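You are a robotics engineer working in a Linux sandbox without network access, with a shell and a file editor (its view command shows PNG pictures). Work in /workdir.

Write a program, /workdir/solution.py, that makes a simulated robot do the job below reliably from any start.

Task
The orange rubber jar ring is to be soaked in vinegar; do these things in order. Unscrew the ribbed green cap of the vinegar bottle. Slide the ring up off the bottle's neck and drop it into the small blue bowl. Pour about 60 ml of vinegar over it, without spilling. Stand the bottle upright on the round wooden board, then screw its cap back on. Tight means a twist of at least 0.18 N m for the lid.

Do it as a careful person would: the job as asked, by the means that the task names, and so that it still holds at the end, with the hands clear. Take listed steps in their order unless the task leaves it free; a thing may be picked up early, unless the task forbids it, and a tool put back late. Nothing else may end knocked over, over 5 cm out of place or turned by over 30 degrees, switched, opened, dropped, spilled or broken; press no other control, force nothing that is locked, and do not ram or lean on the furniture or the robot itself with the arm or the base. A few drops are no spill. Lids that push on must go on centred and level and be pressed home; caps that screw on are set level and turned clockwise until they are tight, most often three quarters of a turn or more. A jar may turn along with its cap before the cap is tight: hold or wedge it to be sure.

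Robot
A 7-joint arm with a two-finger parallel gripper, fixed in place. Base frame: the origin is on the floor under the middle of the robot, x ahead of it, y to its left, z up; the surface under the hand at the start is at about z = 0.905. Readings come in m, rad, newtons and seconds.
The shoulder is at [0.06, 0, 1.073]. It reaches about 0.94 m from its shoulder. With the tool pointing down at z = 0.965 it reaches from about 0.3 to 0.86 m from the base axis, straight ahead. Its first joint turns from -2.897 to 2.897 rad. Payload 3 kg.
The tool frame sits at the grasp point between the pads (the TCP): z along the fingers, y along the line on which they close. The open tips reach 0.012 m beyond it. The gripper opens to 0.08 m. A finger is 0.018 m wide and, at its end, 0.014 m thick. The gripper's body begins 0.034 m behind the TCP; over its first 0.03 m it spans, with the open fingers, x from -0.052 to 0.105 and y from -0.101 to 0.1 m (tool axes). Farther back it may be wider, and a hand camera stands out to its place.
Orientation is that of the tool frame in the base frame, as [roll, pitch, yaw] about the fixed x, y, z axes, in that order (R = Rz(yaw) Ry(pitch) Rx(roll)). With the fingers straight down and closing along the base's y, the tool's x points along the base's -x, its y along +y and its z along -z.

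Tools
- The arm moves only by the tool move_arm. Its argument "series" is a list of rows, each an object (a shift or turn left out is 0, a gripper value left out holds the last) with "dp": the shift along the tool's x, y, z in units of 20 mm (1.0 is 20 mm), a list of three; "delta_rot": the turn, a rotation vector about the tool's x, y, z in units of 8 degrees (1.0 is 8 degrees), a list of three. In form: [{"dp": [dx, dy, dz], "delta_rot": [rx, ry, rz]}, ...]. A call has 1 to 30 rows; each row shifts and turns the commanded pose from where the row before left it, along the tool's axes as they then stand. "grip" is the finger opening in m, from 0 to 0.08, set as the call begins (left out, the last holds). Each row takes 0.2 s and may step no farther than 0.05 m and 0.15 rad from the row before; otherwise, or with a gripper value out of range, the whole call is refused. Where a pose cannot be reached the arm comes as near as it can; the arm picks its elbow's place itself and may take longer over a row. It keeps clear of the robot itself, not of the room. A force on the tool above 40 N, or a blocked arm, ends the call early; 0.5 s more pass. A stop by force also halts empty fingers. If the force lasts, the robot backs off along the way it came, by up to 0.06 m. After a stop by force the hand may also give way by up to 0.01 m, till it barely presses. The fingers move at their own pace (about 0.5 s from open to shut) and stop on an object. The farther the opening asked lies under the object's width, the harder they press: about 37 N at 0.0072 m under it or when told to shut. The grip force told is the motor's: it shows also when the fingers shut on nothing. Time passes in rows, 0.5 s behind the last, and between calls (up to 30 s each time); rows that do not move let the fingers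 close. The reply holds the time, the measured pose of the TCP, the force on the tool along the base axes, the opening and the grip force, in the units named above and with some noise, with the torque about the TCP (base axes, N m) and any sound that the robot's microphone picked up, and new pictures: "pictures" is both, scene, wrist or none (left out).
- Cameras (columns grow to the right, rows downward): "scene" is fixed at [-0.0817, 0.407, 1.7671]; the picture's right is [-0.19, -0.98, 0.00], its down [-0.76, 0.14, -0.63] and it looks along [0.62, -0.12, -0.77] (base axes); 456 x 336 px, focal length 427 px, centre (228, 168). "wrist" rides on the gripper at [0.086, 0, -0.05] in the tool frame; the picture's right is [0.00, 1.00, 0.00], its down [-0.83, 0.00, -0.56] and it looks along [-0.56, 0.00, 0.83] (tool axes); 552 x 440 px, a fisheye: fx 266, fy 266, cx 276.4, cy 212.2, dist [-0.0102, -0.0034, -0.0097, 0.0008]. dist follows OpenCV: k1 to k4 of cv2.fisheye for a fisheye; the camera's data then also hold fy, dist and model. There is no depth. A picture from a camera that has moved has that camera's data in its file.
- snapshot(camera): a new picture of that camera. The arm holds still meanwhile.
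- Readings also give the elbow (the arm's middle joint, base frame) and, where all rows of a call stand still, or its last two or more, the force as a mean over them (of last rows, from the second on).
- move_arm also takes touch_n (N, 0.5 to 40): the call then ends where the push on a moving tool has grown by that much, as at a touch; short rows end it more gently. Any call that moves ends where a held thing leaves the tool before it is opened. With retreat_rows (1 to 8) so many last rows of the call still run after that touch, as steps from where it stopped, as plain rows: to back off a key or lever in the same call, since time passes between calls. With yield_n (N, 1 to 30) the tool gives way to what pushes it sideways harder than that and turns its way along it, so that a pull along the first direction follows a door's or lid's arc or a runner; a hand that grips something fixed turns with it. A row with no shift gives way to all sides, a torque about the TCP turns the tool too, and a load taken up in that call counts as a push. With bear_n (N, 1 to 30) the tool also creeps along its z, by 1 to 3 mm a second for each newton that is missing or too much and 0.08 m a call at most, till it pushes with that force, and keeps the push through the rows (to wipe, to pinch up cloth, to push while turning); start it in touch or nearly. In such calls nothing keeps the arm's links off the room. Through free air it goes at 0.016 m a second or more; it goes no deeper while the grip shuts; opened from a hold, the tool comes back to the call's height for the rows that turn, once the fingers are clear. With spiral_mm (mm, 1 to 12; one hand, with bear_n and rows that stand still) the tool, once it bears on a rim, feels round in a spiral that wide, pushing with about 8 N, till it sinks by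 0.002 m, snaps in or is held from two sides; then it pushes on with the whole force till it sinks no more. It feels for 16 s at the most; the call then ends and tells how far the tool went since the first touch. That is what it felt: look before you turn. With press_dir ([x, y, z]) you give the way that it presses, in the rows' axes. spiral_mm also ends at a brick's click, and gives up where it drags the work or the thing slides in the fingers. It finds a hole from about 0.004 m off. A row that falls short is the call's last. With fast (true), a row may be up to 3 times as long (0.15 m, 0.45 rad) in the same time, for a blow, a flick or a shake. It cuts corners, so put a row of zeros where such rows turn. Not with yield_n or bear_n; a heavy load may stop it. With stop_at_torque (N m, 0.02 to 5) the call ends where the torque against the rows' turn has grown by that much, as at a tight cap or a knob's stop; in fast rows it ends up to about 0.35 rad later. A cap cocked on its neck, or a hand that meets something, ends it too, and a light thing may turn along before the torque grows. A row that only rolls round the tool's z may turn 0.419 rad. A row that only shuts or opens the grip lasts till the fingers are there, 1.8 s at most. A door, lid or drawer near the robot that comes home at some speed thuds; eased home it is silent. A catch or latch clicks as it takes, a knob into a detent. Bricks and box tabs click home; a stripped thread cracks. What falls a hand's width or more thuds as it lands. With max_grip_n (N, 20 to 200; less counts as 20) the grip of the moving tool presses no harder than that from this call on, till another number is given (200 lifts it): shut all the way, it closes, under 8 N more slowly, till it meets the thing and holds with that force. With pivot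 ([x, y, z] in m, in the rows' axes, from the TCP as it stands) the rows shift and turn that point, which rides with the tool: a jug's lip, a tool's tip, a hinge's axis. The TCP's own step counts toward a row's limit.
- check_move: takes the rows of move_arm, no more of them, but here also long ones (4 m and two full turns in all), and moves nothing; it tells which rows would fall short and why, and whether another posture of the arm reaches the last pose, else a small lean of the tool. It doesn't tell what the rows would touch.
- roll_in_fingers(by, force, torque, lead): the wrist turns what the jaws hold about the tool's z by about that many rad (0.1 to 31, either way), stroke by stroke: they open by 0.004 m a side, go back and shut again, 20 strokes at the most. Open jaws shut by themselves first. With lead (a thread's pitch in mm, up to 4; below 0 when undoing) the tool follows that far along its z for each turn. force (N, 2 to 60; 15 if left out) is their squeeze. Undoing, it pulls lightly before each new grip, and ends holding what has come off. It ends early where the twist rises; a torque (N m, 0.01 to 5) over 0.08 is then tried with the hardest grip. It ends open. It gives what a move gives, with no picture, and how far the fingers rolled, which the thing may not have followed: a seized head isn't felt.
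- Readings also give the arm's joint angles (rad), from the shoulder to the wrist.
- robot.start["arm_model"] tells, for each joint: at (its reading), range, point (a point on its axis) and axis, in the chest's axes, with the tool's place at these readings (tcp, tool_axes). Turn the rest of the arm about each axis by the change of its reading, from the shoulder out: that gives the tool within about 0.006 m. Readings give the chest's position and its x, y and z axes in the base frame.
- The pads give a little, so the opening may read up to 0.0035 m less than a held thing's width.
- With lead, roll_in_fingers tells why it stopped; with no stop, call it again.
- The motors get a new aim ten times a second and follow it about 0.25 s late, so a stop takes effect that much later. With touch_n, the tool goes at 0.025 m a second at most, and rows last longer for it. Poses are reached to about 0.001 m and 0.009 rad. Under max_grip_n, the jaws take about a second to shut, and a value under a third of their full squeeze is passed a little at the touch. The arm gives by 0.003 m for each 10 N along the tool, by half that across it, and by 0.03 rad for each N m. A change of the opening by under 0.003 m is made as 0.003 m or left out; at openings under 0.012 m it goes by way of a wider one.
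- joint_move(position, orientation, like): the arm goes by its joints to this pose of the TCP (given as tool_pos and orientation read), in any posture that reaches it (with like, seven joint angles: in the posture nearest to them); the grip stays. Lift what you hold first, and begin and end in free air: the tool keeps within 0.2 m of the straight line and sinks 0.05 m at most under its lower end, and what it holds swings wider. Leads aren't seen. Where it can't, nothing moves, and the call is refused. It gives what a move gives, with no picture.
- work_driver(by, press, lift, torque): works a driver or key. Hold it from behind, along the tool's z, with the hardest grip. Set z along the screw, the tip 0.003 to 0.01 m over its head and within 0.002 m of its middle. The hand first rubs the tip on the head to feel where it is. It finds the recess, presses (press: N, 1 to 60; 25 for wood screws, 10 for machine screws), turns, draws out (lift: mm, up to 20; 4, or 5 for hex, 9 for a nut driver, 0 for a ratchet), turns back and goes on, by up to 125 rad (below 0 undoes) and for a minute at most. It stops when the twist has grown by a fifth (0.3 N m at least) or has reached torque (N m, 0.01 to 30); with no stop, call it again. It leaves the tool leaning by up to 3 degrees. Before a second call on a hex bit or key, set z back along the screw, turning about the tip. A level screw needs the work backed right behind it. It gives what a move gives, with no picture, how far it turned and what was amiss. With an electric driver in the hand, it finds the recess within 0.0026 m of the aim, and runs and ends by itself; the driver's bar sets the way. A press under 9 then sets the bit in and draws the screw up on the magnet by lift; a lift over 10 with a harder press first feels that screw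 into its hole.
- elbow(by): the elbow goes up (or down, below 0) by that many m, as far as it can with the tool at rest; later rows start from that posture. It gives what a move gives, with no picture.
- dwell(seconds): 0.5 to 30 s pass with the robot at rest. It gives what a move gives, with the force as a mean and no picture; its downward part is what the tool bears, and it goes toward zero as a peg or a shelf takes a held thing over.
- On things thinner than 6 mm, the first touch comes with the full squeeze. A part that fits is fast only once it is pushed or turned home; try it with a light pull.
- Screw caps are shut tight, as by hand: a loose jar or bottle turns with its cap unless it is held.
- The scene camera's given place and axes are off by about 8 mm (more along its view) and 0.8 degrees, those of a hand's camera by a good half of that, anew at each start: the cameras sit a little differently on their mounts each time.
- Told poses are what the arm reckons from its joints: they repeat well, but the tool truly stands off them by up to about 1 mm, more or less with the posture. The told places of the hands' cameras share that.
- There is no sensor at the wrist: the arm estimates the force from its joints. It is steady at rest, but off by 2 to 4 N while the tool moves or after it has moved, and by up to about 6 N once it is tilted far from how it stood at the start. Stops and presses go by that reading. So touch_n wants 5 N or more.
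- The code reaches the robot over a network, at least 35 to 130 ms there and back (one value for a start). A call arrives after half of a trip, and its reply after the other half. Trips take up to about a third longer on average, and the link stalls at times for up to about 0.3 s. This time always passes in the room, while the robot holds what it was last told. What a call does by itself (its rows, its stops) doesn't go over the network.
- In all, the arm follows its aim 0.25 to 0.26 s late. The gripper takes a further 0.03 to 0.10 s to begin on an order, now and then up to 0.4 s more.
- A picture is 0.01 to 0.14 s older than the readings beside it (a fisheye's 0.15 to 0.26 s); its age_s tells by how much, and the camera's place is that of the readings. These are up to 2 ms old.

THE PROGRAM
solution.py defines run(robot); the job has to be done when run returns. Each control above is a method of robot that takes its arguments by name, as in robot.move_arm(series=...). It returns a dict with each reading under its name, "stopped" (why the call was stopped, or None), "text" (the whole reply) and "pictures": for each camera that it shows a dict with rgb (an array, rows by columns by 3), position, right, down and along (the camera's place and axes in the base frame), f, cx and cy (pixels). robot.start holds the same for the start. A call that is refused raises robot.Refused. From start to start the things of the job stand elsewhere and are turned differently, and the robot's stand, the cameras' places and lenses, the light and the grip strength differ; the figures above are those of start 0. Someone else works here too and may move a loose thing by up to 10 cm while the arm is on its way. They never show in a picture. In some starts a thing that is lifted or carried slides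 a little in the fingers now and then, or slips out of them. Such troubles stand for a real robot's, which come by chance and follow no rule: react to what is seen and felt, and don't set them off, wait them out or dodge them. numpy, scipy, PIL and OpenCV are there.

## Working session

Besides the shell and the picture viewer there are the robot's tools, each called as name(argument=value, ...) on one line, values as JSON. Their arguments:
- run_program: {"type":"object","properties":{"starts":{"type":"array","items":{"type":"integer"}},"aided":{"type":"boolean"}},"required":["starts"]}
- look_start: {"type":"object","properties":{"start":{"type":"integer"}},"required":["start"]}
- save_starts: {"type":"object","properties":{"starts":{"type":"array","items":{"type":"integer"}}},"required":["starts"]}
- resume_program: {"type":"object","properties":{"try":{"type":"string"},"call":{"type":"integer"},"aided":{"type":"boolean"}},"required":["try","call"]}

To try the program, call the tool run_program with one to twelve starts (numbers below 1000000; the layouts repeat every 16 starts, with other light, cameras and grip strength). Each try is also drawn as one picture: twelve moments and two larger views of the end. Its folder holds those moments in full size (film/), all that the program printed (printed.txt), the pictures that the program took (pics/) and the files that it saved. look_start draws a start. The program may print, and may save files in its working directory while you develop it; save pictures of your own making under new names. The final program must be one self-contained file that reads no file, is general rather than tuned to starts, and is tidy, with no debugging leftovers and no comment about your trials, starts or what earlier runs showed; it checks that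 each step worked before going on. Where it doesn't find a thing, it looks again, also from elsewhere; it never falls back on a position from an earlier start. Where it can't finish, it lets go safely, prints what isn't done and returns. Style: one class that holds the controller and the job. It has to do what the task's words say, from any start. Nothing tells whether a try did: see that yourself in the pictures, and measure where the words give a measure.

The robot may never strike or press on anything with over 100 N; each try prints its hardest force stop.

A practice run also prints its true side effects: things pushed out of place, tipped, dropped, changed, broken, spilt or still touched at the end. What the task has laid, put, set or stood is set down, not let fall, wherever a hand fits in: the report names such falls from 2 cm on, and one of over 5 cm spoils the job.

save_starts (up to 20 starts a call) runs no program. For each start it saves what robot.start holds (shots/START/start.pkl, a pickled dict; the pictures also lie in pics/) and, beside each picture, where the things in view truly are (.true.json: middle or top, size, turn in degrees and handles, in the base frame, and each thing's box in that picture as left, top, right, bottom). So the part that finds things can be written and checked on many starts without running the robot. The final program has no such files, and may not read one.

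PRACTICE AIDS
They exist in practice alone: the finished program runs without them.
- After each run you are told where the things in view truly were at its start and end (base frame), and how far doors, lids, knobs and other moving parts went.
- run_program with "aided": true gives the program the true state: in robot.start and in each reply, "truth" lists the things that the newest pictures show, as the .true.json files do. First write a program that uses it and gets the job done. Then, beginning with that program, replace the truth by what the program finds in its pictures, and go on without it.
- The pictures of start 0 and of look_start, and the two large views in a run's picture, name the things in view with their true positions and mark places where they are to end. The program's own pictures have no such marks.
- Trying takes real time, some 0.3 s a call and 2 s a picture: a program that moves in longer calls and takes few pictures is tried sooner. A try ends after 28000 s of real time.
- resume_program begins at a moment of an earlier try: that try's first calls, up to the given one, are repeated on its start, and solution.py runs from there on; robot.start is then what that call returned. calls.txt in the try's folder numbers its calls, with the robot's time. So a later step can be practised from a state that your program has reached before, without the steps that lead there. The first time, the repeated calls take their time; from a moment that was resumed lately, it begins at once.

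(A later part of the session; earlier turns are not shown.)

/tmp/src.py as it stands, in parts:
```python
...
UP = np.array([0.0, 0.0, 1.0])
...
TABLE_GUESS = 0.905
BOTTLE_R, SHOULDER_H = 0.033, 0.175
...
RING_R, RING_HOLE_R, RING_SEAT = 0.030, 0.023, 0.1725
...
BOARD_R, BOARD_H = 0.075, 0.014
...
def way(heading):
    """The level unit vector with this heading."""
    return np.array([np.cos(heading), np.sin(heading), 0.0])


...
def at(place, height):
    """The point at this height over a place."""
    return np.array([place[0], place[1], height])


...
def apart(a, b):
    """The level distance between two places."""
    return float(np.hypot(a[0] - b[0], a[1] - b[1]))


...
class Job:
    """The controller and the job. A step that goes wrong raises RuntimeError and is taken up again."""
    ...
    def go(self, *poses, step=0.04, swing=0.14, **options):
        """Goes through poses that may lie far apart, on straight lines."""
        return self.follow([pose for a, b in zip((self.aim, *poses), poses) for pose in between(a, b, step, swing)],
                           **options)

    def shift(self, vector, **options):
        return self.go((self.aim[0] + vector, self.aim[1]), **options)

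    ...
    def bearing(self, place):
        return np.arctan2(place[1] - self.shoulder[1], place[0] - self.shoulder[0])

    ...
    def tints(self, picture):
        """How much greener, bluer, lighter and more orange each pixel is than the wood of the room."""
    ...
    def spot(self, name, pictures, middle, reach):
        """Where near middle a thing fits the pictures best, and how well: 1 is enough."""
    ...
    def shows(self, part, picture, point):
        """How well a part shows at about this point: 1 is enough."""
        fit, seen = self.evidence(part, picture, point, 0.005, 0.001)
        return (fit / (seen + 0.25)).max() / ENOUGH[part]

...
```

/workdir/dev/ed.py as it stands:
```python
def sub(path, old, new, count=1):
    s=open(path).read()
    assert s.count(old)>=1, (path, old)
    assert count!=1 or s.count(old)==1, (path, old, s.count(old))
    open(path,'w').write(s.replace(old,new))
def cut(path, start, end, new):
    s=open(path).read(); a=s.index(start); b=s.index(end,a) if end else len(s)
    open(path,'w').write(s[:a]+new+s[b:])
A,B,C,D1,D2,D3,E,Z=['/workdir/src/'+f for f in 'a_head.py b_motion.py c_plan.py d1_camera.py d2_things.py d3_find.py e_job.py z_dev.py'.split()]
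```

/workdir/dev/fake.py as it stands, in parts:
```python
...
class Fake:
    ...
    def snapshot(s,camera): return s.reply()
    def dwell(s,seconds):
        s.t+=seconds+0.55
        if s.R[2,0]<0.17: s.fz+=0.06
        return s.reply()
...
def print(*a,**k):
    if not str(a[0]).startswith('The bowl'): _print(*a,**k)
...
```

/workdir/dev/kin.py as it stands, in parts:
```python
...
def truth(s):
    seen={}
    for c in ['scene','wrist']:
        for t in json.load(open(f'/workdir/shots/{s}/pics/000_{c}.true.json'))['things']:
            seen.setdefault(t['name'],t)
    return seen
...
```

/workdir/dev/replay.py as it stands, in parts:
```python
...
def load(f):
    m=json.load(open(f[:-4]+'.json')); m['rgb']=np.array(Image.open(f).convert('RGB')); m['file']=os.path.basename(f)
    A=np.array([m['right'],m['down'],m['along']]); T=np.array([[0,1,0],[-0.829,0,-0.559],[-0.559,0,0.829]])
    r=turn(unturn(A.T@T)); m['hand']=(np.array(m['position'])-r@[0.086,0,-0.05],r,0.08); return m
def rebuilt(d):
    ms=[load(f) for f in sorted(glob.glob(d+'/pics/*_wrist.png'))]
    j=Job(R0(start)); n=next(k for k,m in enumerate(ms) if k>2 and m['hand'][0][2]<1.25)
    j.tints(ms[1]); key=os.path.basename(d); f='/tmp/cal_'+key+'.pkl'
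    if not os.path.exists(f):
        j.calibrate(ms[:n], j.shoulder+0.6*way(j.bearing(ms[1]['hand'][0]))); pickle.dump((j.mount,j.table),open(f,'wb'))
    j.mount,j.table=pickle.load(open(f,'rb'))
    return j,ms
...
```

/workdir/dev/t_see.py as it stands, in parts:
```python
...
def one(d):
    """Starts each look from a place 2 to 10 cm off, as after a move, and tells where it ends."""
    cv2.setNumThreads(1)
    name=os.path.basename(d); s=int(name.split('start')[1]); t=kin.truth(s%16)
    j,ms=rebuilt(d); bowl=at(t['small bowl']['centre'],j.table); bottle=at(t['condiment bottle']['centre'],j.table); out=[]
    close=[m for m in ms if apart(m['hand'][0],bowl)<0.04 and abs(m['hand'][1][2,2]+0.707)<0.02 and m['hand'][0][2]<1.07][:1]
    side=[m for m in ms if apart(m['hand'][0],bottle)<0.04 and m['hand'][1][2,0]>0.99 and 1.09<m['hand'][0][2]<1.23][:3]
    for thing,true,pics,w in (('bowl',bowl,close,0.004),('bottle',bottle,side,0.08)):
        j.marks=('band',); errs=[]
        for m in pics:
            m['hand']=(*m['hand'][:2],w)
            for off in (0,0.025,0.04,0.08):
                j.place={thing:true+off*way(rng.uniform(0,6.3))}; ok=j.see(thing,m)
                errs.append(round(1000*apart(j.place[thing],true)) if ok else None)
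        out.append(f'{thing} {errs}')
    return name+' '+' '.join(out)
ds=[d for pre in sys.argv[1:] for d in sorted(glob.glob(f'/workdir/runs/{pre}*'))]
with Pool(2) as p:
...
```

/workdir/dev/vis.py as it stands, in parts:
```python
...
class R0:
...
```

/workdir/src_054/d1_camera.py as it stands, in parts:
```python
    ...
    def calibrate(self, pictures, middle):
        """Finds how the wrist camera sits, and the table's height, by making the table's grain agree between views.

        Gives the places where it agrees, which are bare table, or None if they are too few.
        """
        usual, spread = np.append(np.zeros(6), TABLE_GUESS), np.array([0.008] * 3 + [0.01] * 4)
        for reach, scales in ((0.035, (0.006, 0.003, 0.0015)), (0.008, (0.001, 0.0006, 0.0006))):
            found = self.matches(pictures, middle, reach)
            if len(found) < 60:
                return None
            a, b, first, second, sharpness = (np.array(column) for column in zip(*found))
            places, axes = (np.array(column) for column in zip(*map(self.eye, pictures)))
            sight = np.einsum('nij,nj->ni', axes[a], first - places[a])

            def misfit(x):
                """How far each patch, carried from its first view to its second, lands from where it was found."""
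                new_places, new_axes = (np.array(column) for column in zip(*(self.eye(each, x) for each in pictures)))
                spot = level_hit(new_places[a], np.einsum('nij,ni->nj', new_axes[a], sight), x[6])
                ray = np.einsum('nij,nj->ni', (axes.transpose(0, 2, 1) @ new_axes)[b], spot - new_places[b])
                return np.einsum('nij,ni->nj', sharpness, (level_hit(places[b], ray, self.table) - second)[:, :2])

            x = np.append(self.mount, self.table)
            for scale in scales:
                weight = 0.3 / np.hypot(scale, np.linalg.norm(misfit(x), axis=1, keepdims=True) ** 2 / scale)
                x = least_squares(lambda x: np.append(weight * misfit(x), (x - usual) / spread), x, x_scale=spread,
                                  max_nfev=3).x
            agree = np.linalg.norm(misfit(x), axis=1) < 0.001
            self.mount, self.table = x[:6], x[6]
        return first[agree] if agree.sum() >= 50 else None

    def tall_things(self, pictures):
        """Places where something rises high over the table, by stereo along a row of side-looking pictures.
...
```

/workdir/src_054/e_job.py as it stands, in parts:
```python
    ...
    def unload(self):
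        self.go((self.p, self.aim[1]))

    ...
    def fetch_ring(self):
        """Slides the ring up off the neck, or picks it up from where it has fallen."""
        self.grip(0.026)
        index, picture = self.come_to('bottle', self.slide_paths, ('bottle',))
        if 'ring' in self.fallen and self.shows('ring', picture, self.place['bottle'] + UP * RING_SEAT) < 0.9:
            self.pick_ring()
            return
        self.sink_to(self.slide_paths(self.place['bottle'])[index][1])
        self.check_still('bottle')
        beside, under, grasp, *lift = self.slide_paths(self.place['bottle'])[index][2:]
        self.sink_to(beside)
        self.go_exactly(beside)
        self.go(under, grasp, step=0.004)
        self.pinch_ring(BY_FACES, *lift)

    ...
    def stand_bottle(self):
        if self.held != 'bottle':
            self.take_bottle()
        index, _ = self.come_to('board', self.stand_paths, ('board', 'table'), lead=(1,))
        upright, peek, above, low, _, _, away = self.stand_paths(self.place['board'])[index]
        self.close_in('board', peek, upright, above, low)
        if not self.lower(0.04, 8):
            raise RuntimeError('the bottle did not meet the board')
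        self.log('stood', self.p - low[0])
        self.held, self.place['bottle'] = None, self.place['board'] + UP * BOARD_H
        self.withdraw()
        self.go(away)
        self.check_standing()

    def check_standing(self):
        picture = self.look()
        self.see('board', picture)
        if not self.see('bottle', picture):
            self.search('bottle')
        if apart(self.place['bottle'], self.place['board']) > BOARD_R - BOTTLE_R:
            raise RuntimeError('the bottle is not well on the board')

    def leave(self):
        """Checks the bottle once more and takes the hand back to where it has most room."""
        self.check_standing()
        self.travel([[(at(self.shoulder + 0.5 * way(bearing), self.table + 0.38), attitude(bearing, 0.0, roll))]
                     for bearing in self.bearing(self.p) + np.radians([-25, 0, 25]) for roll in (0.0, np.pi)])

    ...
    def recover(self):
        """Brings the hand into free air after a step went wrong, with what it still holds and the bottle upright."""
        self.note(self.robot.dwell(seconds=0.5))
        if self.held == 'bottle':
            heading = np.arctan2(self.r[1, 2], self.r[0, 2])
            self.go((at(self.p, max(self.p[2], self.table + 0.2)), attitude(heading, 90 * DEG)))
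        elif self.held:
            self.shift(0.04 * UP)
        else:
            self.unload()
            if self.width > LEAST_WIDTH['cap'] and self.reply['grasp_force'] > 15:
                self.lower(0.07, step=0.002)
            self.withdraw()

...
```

View /tmp/m.png

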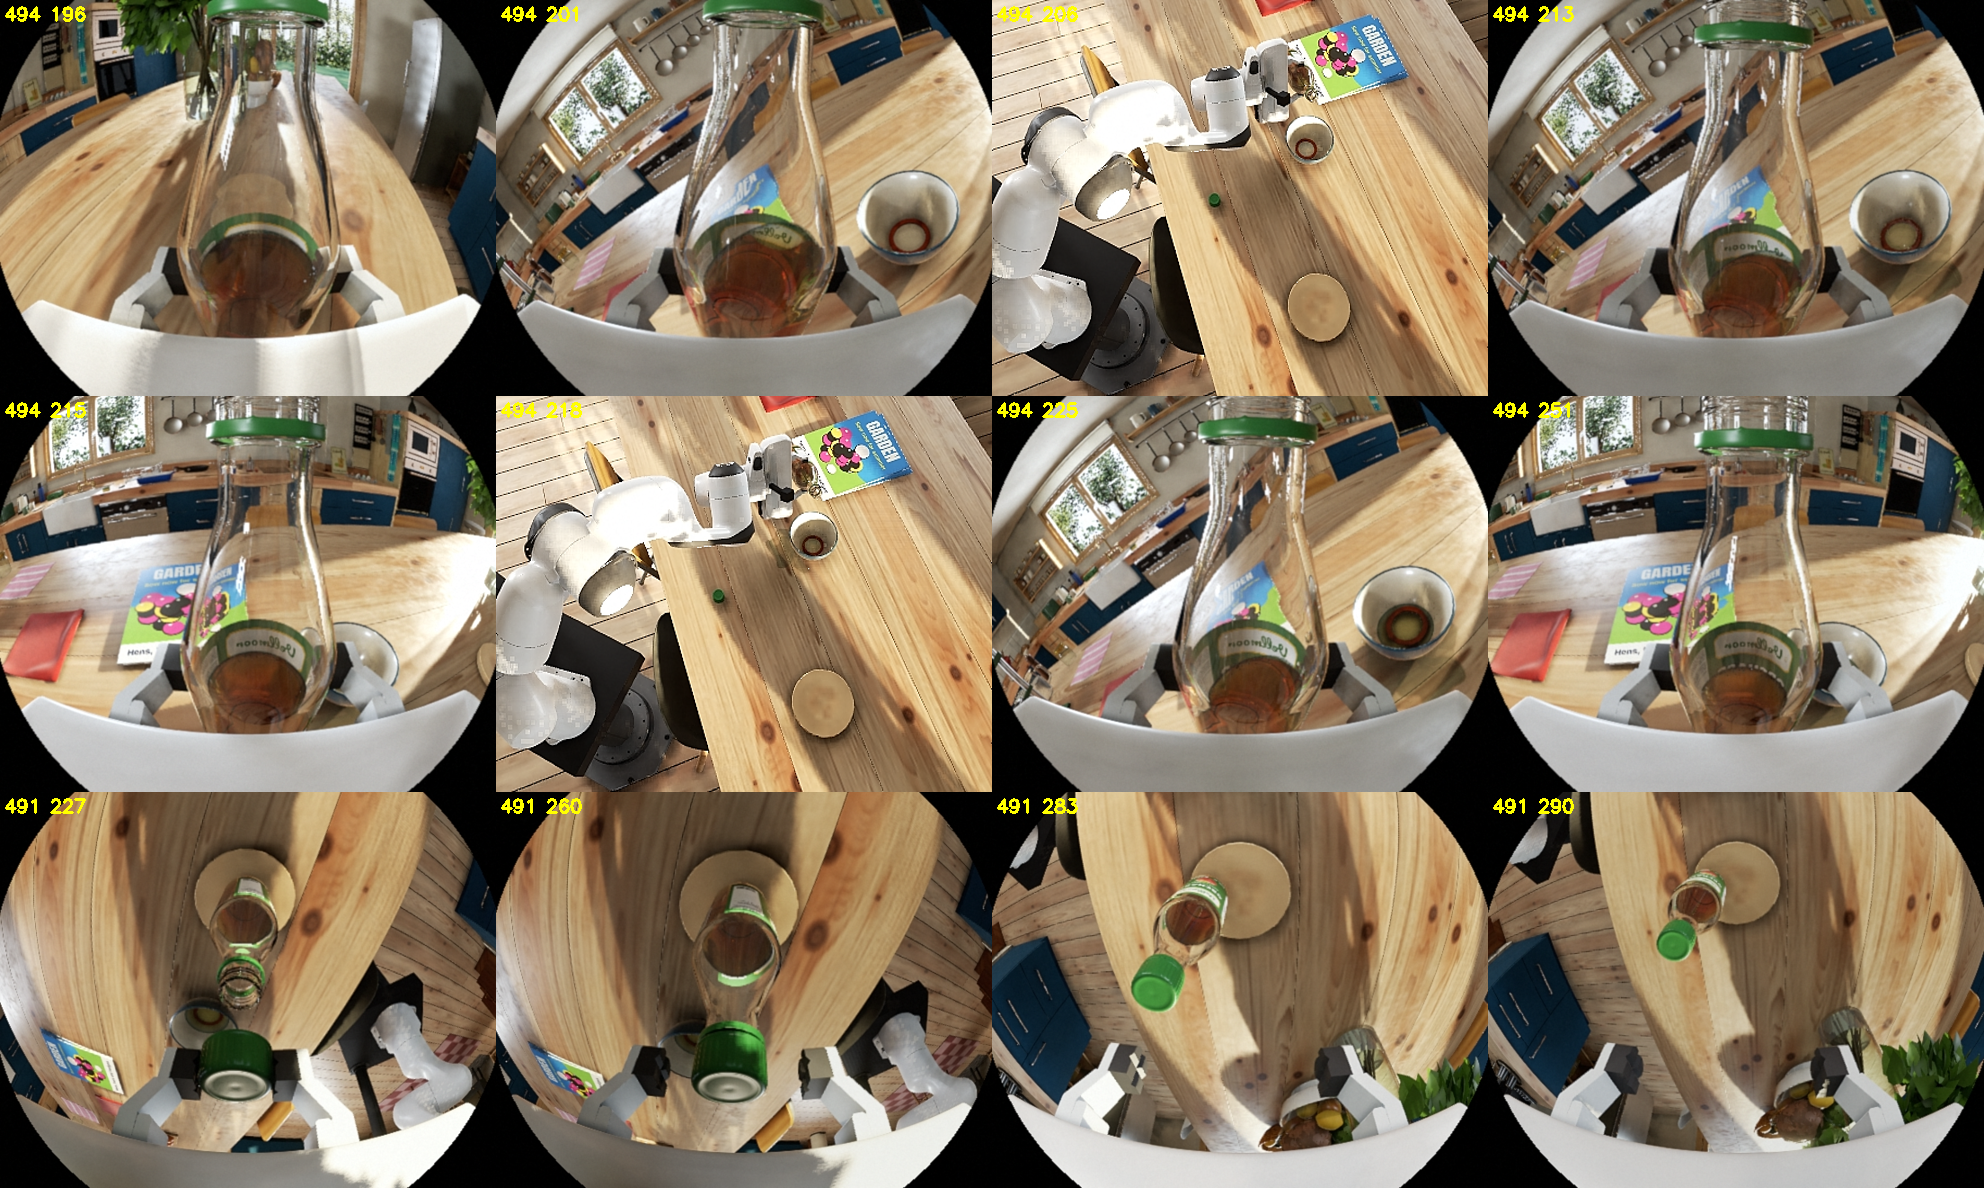

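View /tmp/n.png

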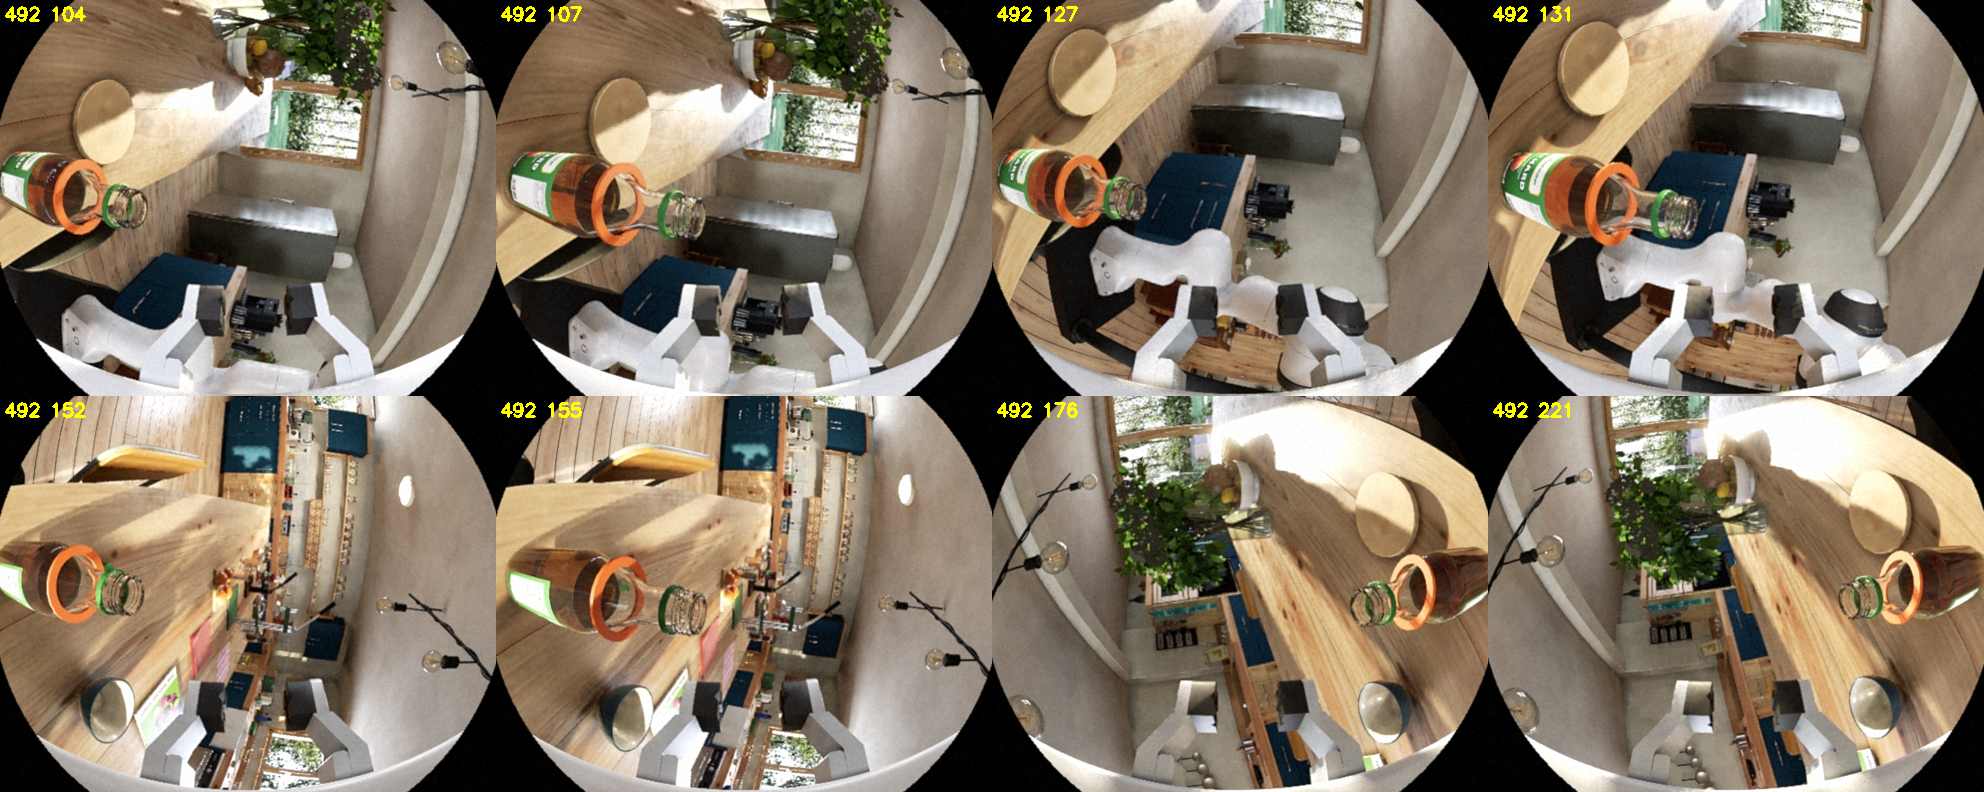

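```bash
cd /workdir/dev; cat > t_prior.py <<'E'
from replay import *
import vis
from multiprocessing import Pool
code=open('/workdir/src/d1_camera.py').read()
def variant(sp):
    ns=dict(vars(vis)); exec('class V:\n'+code.replace('[0.008] * 3 + [0.01] * 4','[0.008] * 3 + [0.01] * 3 + [%g]'%sp),ns); return ns['V'].calibrate
V={sp:variant(sp) for sp in (0.01,0.0003)}
def one(d):
    cv2.setNumThreads(1)
    name=os.path.basename(d); s=int(name.split('start')[1]); t=kin.truth(s%16)
    ms=[load(f) for f in sorted(glob.glob(d+'/pics/*_wrist.png'))[:16]]; n=next(k for k,m in enumerate(ms) if k>2 and m['hand'][0][2]<1.25); out=name
    for sp,cal in V.items():
        j=Job(R0(start)); j.tints(ms[1]); bare=cal(j,ms[:n],j.shoulder+0.6*way(j.bearing(ms[1]['hand'][0])))
        out+=' || %.4f n%d mount %s'%(j.table,0 if bare is None else len(bare),(j.mount*1000).round().astype(int))
        for k,v in (('bottle','condiment bottle'),('bowl','small bowl')):
            true=at(t[v]['centre'],j.table); p,sc=j.spot(k,ms[1:n],true,0.02); out+=' %s %.1f/%.2f'%(k[:3],1000*apart(p,true),sc)
    return out
ds=[d for pre in sys.argv[1:] for d in sorted(glob.glob(f'/workdir/runs/{pre}*'))]
with Pool(2) as p:
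    for line in p.imap(one,ds): print(line,flush=True)
E
time OMP_NUM_THREADS=1 timeout 200 python3 t_prior.py 057_start492 057_start433 053_start419 052_start407 057_start491 057_start494 054_start430 054_start436 | cut -c5-
python3 - <<'E'
import numpy as np,cv2,glob
from PIL import Image
d='/workdir/runs/057_start494/'
a=[np.array(Image.open(d+f'pics/{k}_scene.png').convert('RGB'))[40:200,220:380] for k in (206,218,257)]
f=sorted(glob.glob(d+'film/*.png')); b=[np.array(Image.open(f[k]).convert('RGB'))[45:235,310:500] for k in (8,9,11)]
Image.fromarray(np.vstack([np.hstack([cv2.resize(x,(520,520),interpolation=cv2.INTER_CUBIC) for x in r]) for r in (a,b)])).save('/tmp/m.png')
E
awk '$2>236 && $2<275' ../runs/057_start494/calls.txt | tr '\n' ';'
```

```text
start492 || 0.9125 n2101 mount [-2 -5  5 -8 -1 -8] bot 2.0/1.73 bow 5.6/1.71 || 0.9052 n1995 mount [-2 -7  3 -8 -1 -8] bot 2.7/1.74 bow 1.5/1.87
start433 || 0.9078 n2177 mount [ 0 -5  9 -3 -5  4] bot 1.2/1.87 bow 4.2/1.82 || 0.9054 n2145 mount [ 0 -6  9 -3 -5  4] bot 1.4/1.86 bow 3.0/1.82
start419 || 0.9088 n2230 mount [ 1  3  0 -3 -1  3] bot 3.3/1.42 bow 0.9/2.05 || 0.9056 n2175 mount [ 2  2  0 -3  1  4] bot 1.2/1.45 bow 1.3/2.06
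start407 || 0.9022 n2184 mount [ 4  2 -9  3  3 -3] bot 3.8/1.79 bow 0.8/1.19 || 0.9048 n2057 mount [ 4  2 -9  3  4 -3] bot 2.7/1.83 bow 3.0/1.19
start491 || 0.9047 n2372 mount [ 7  2 -1 10  7  0] bot 0.7/1.72 bow 0.0/2.02 || 0.9049 n2375 mount [ 7  2 -1 10  7  0] bot 0.7/1.72 bow 0.0/2.02
start494 || 0.9059 n2217 mount [ -4   4 -12   6  -9   0] bot 1.8/1.88 bow 2.9/1.71 || 0.9052 n2192 mount [ -4   4 -12   6  -9   0] bot 1.9/1.88 bow 2.4/1.71
start430 || 0.9032 n1795 mount [ 4 -2 -4 -8 -4  1] bot 0.7/1.86 bow 6.4/1.60 || 0.9049 n1792 mount [ 4 -2 -4 -8 -4  1] bot 0.4/1.87 bow 8.0/1.59
start436 || 0.9072 n2183 mount [-1  3  2  0  4  0] bot 2.0/1.80 bow 3.4/1.78 || 0.9056 n2165 mount [-1  3  3  0  4  0] bot 2.4/1.79 bow 3.0/1.78
166 237.1 s joint_move;167 239.1 s joint_move;168 240.6 s move_arm;169 241.6 s move_arm;170 242.9 s move_arm;171 244.9 s move_arm;172 247.0 s move_arm;173 247.1 s snapshot;174 248.2 s move_arm;175 249.0 s move_arm;176 258.6 s dwell;177 259.9 s move_arm;178 262.1 s move_arm;179 263.0 s move_arm;180 264.4 s move_arm;181 265.3 s move_arm;182 266.7 s move_arm;183 268.9 s move_arm;184 268.9 s snapshot;185 270.1 s move_arm;186 270.9 s move_arm;
real	0m18.034s
user	0m34.162s
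sys	0m1.136s
```

View /tmp/m.png

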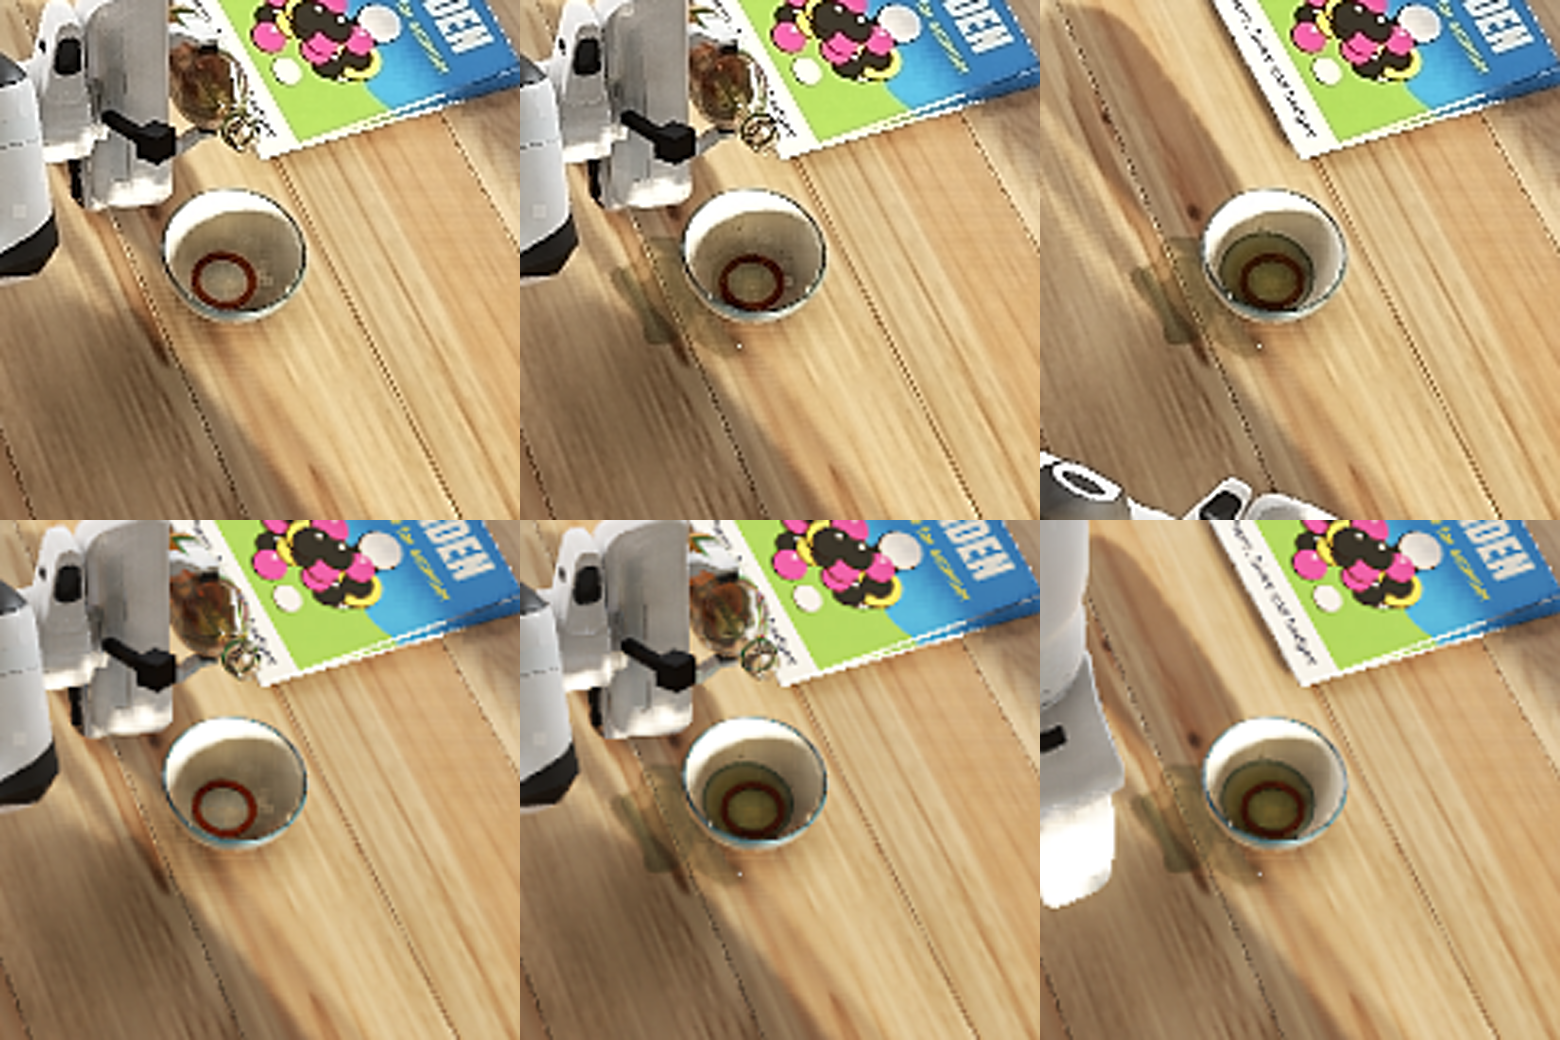

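```bash
cd /workdir/dev; cp -r ../src ../src_057; cat > /tmp/e.py <<'E'
import sys; sys.path.insert(0,'/workdir/dev')
from ed import *
sub(D1,"""            self.mount, self.table = x[:6], x[6]
""","""            self.mount, self.table = x[:6], x[6]
            if abs(self.table - TABLE_GUESS) < 0.02:
                spread[6] = 0.0003      # the pictures bear out the told height, which is the more exact
""")
sub(E,"""        if 'ring' in self.fallen and self.shows('ring', picture, self.place['bottle'] + UP * RING_SEAT) < 0.9:
""","""        seats = [self.place['bottle'] + UP * (RING_SEAT + rise) for rise in (-0.004, 0.0, 0.004)]
        if 'ring' in self.fallen and max(self.shows('ring', picture, seat) for seat in seats) < 0.9:
""")
sub(E,"""        self.go(away)
        self.check_standing()

    def check_standing(self):
""","""        self.go(away)
        if not self.stands_well():
            raise RuntimeError('the bottle is not well on the board')

    def stands_well(self):
""")
sub(E,"""        if apart(self.place['bottle'], self.place['board']) > BOARD_R - BOTTLE_R:
            raise RuntimeError('the bottle is not well on the board')
""","""        return apart(self.place['bottle'], self.place['board']) < BOARD_R - BOTTLE_R - 0.01
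""")
sub(E,'''        """Checks the bottle once more and takes the hand back to where it has most room."""
        self.check_standing()
''','''        """Stands the bottle anew if it has been moved, and takes the hand back to where it has most room."""
        if self.held == 'bottle' or not self.stands_well():
            self.stand_bottle()
''')
sub(E,"""            self.shift(0.04 * UP)
        else:
            self.unload()
""","""            self.shift(0.04 * UP)
        elif self.p[2] < self.table + 0.3:
            self.unload()
""")
E
python3 /tmp/e.py; cat > ../solution.py <<'E'
def run(robot):
    for k in range(12):
        robot.snapshot(camera='scene')
        if k % 2 == 0:
            robot.snapshot(camera='wrist')
        r = robot.dwell(seconds=0.5)
        print(r['clock'], r['grip_width'], r['grasp_force'], r['text'][-120:].replace('\n', ' ') if 'sound' in r['text'] else '')
E
```

```text
(no output)
```

resume_program(try="057_start494", call=175)

```text
start 494: the program ran to its end; ended at 263 s after 30 calls; force stops 0; side effects: vinegar bottle tipped; spilled 32 ml or g; vinegar bottle is still touched; something was spilt; picture: runs/058_start494/film.png
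truly, at the start (base frame, m): condiment bottle middle [0.514, 0.368, 1.021], turned 21.0 degrees; rubber jar seal middle [0.514, 0.368, 1.077], turned 21.0 degrees; small bowl middle [0.503, 0.643, 0.938], turned 53.0 degrees; round cheese board middle [0.679, 0.286, 0.912], turned 29.0 degrees; lid middle [0.514, 0.368, 1.132], turned 21.0 degrees
truly, at the end (base frame, m): condiment bottle middle [0.422, 0.757, 1.031], turned 53.0 degrees; rubber jar seal middle [0.502, 0.644, 0.913], turned 60.0 degrees; small bowl middle [0.503, 0.643, 0.938], turned 53.0 degrees; round cheese board middle [0.679, 0.286, 0.912], turned 29.0 degrees; garden magazine middle [0.503, 0.964, 0.912], turned -43.0 degrees; garden magazine middle [0.516, 0.969, 0.907], turned -47.0 degrees; lid middle [0.335, 0.408, 0.914], turned 90.0 degrees
250.2 0.0635 37.5 
251.3 0.0635 37.8 
252.4 0.0635 37.6 
253.5 0.0635 37.8 
254.7 0.0635 37.9 
255.8 0.0635 38.0 
256.9 0.0635 38.0 
258.0 0.0635 38.3 
259.1 0.0635 38.0 
260.2 0.0635 37.2 
261.4 0.0635 37.4 
262.5 0.0635 38.0
```

```bash
cd /workdir/runs/058_start494; python3 - <<'E'
import numpy as np,cv2,glob
from PIL import Image
S=sorted(glob.glob('pics/*_scene.png')); W=sorted(glob.glob('pics/*_wrist.png')); print([s[5:8] for s in S],[s[5:8] for s in W])
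a=[cv2.resize(np.array(Image.open(f).convert('RGB'))[50:180,235:365],(390,390),interpolation=cv2.INTER_CUBIC) for f in S[-12:][:8]]
w=[cv2.resize(np.array(Image.open(f).convert('RGB')),(520,414)) for f in W[-6:][:3]]
Image.fromarray(np.vstack([np.hstack(a[:4]),np.hstack(a[4:]),np.hstack(w)])).save('/tmp/m.png')
E
```

```text
['210', '213', '215', '218', '220', '223', '225', '228', '230', '233', '235', '238'] ['211', '216', '221', '226', '231', '236']
```

View /tmp/m.png

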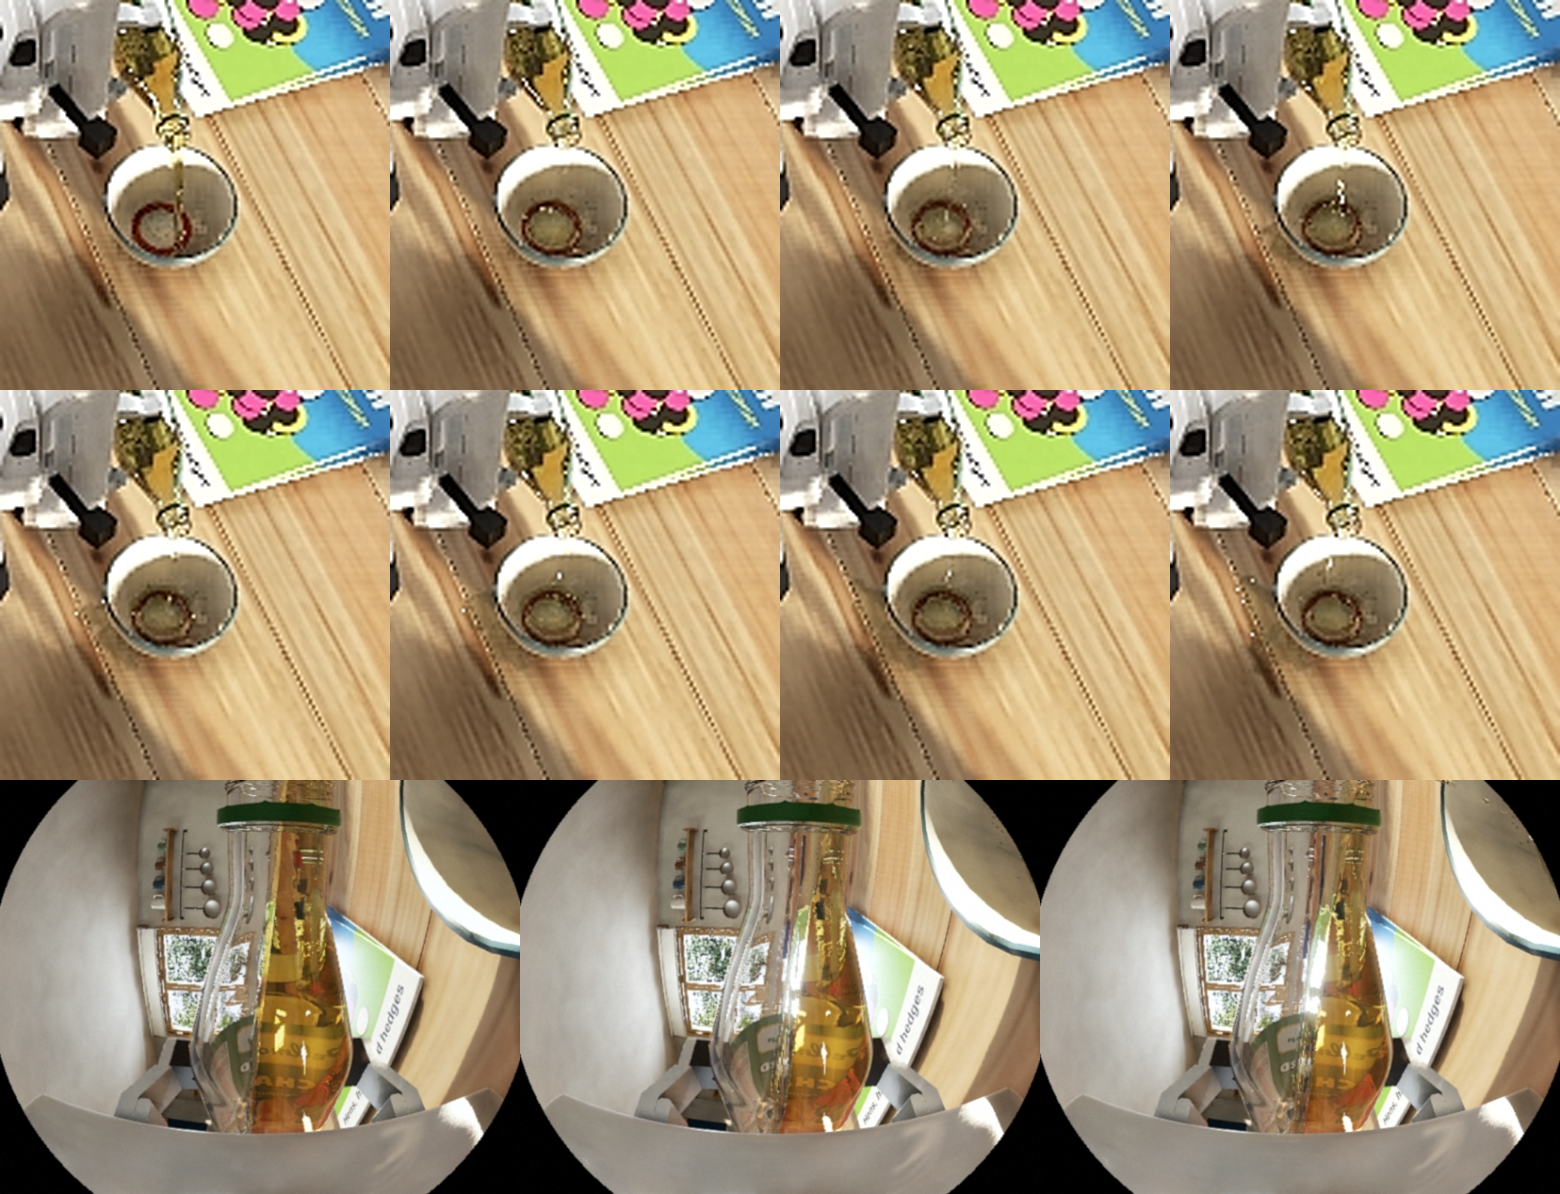

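```bash
cd /workdir && cat dev/final.sh && bash dev/final.sh && wc solution.py && md5sum solution.py && diff <(cat old/final_057.py) solution.py
```

```text
#!/bin/bash
cd /workdir/src
cat a_head.py b_motion.py c_plan.py d[0-9]_*.py e_job.py f_tail.py | grep -v '^ *self\.log(' > ../solution.py
python3 -m py_compile ../solution.py
 1457  9415 76824 solution.py
e97332e4f937db271bad3493f34ea7cb  solution.py
572a573,574
>             if abs(self.table - TABLE_GUESS) < 0.02:
>                 spread[6] = 0.0003      # the pictures bear out the told height, which is the more exact
1204c1206,1207
<         if 'ring' in self.fallen and self.shows('ring', picture, self.place['bottle'] + UP * RING_SEAT) < 0.9:
---
>         seats = [self.place['bottle'] + UP * (RING_SEAT + rise) for rise in (-0.004, 0.0, 0.004)]
>         if 'ring' in self.fallen and max(self.shows('ring', picture, seat) for seat in seats) < 0.9:
1383c1386,1387
<         self.check_standing()
---
>         if not self.stands_well():
>             raise RuntimeError('the bottle is not well on the board')
1385c1389
<     def check_standing(self):
---
>     def stands_well(self):
1390,1391c1394
<         if apart(self.place['bottle'], self.place['board']) > BOARD_R - BOTTLE_R:
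<             raise RuntimeError('the bottle is not well on the board')
---
>         return apart(self.place['bottle'], self.place['board']) < BOARD_R - BOTTLE_R - 0.01
1394,1395c1397,1399
<         """Checks the bottle once more and takes the hand back to where it has most room."""
<         self.check_standing()
---
>         """Stands the bottle anew if it has been moved, and takes the hand back to where it has most room."""
>         if self.held == 'bottle' or not self.stands_well():
>             self.stand_bottle()
1409c1413
<         else:
---
>         elif self.p[2] < self.table + 0.3:
```

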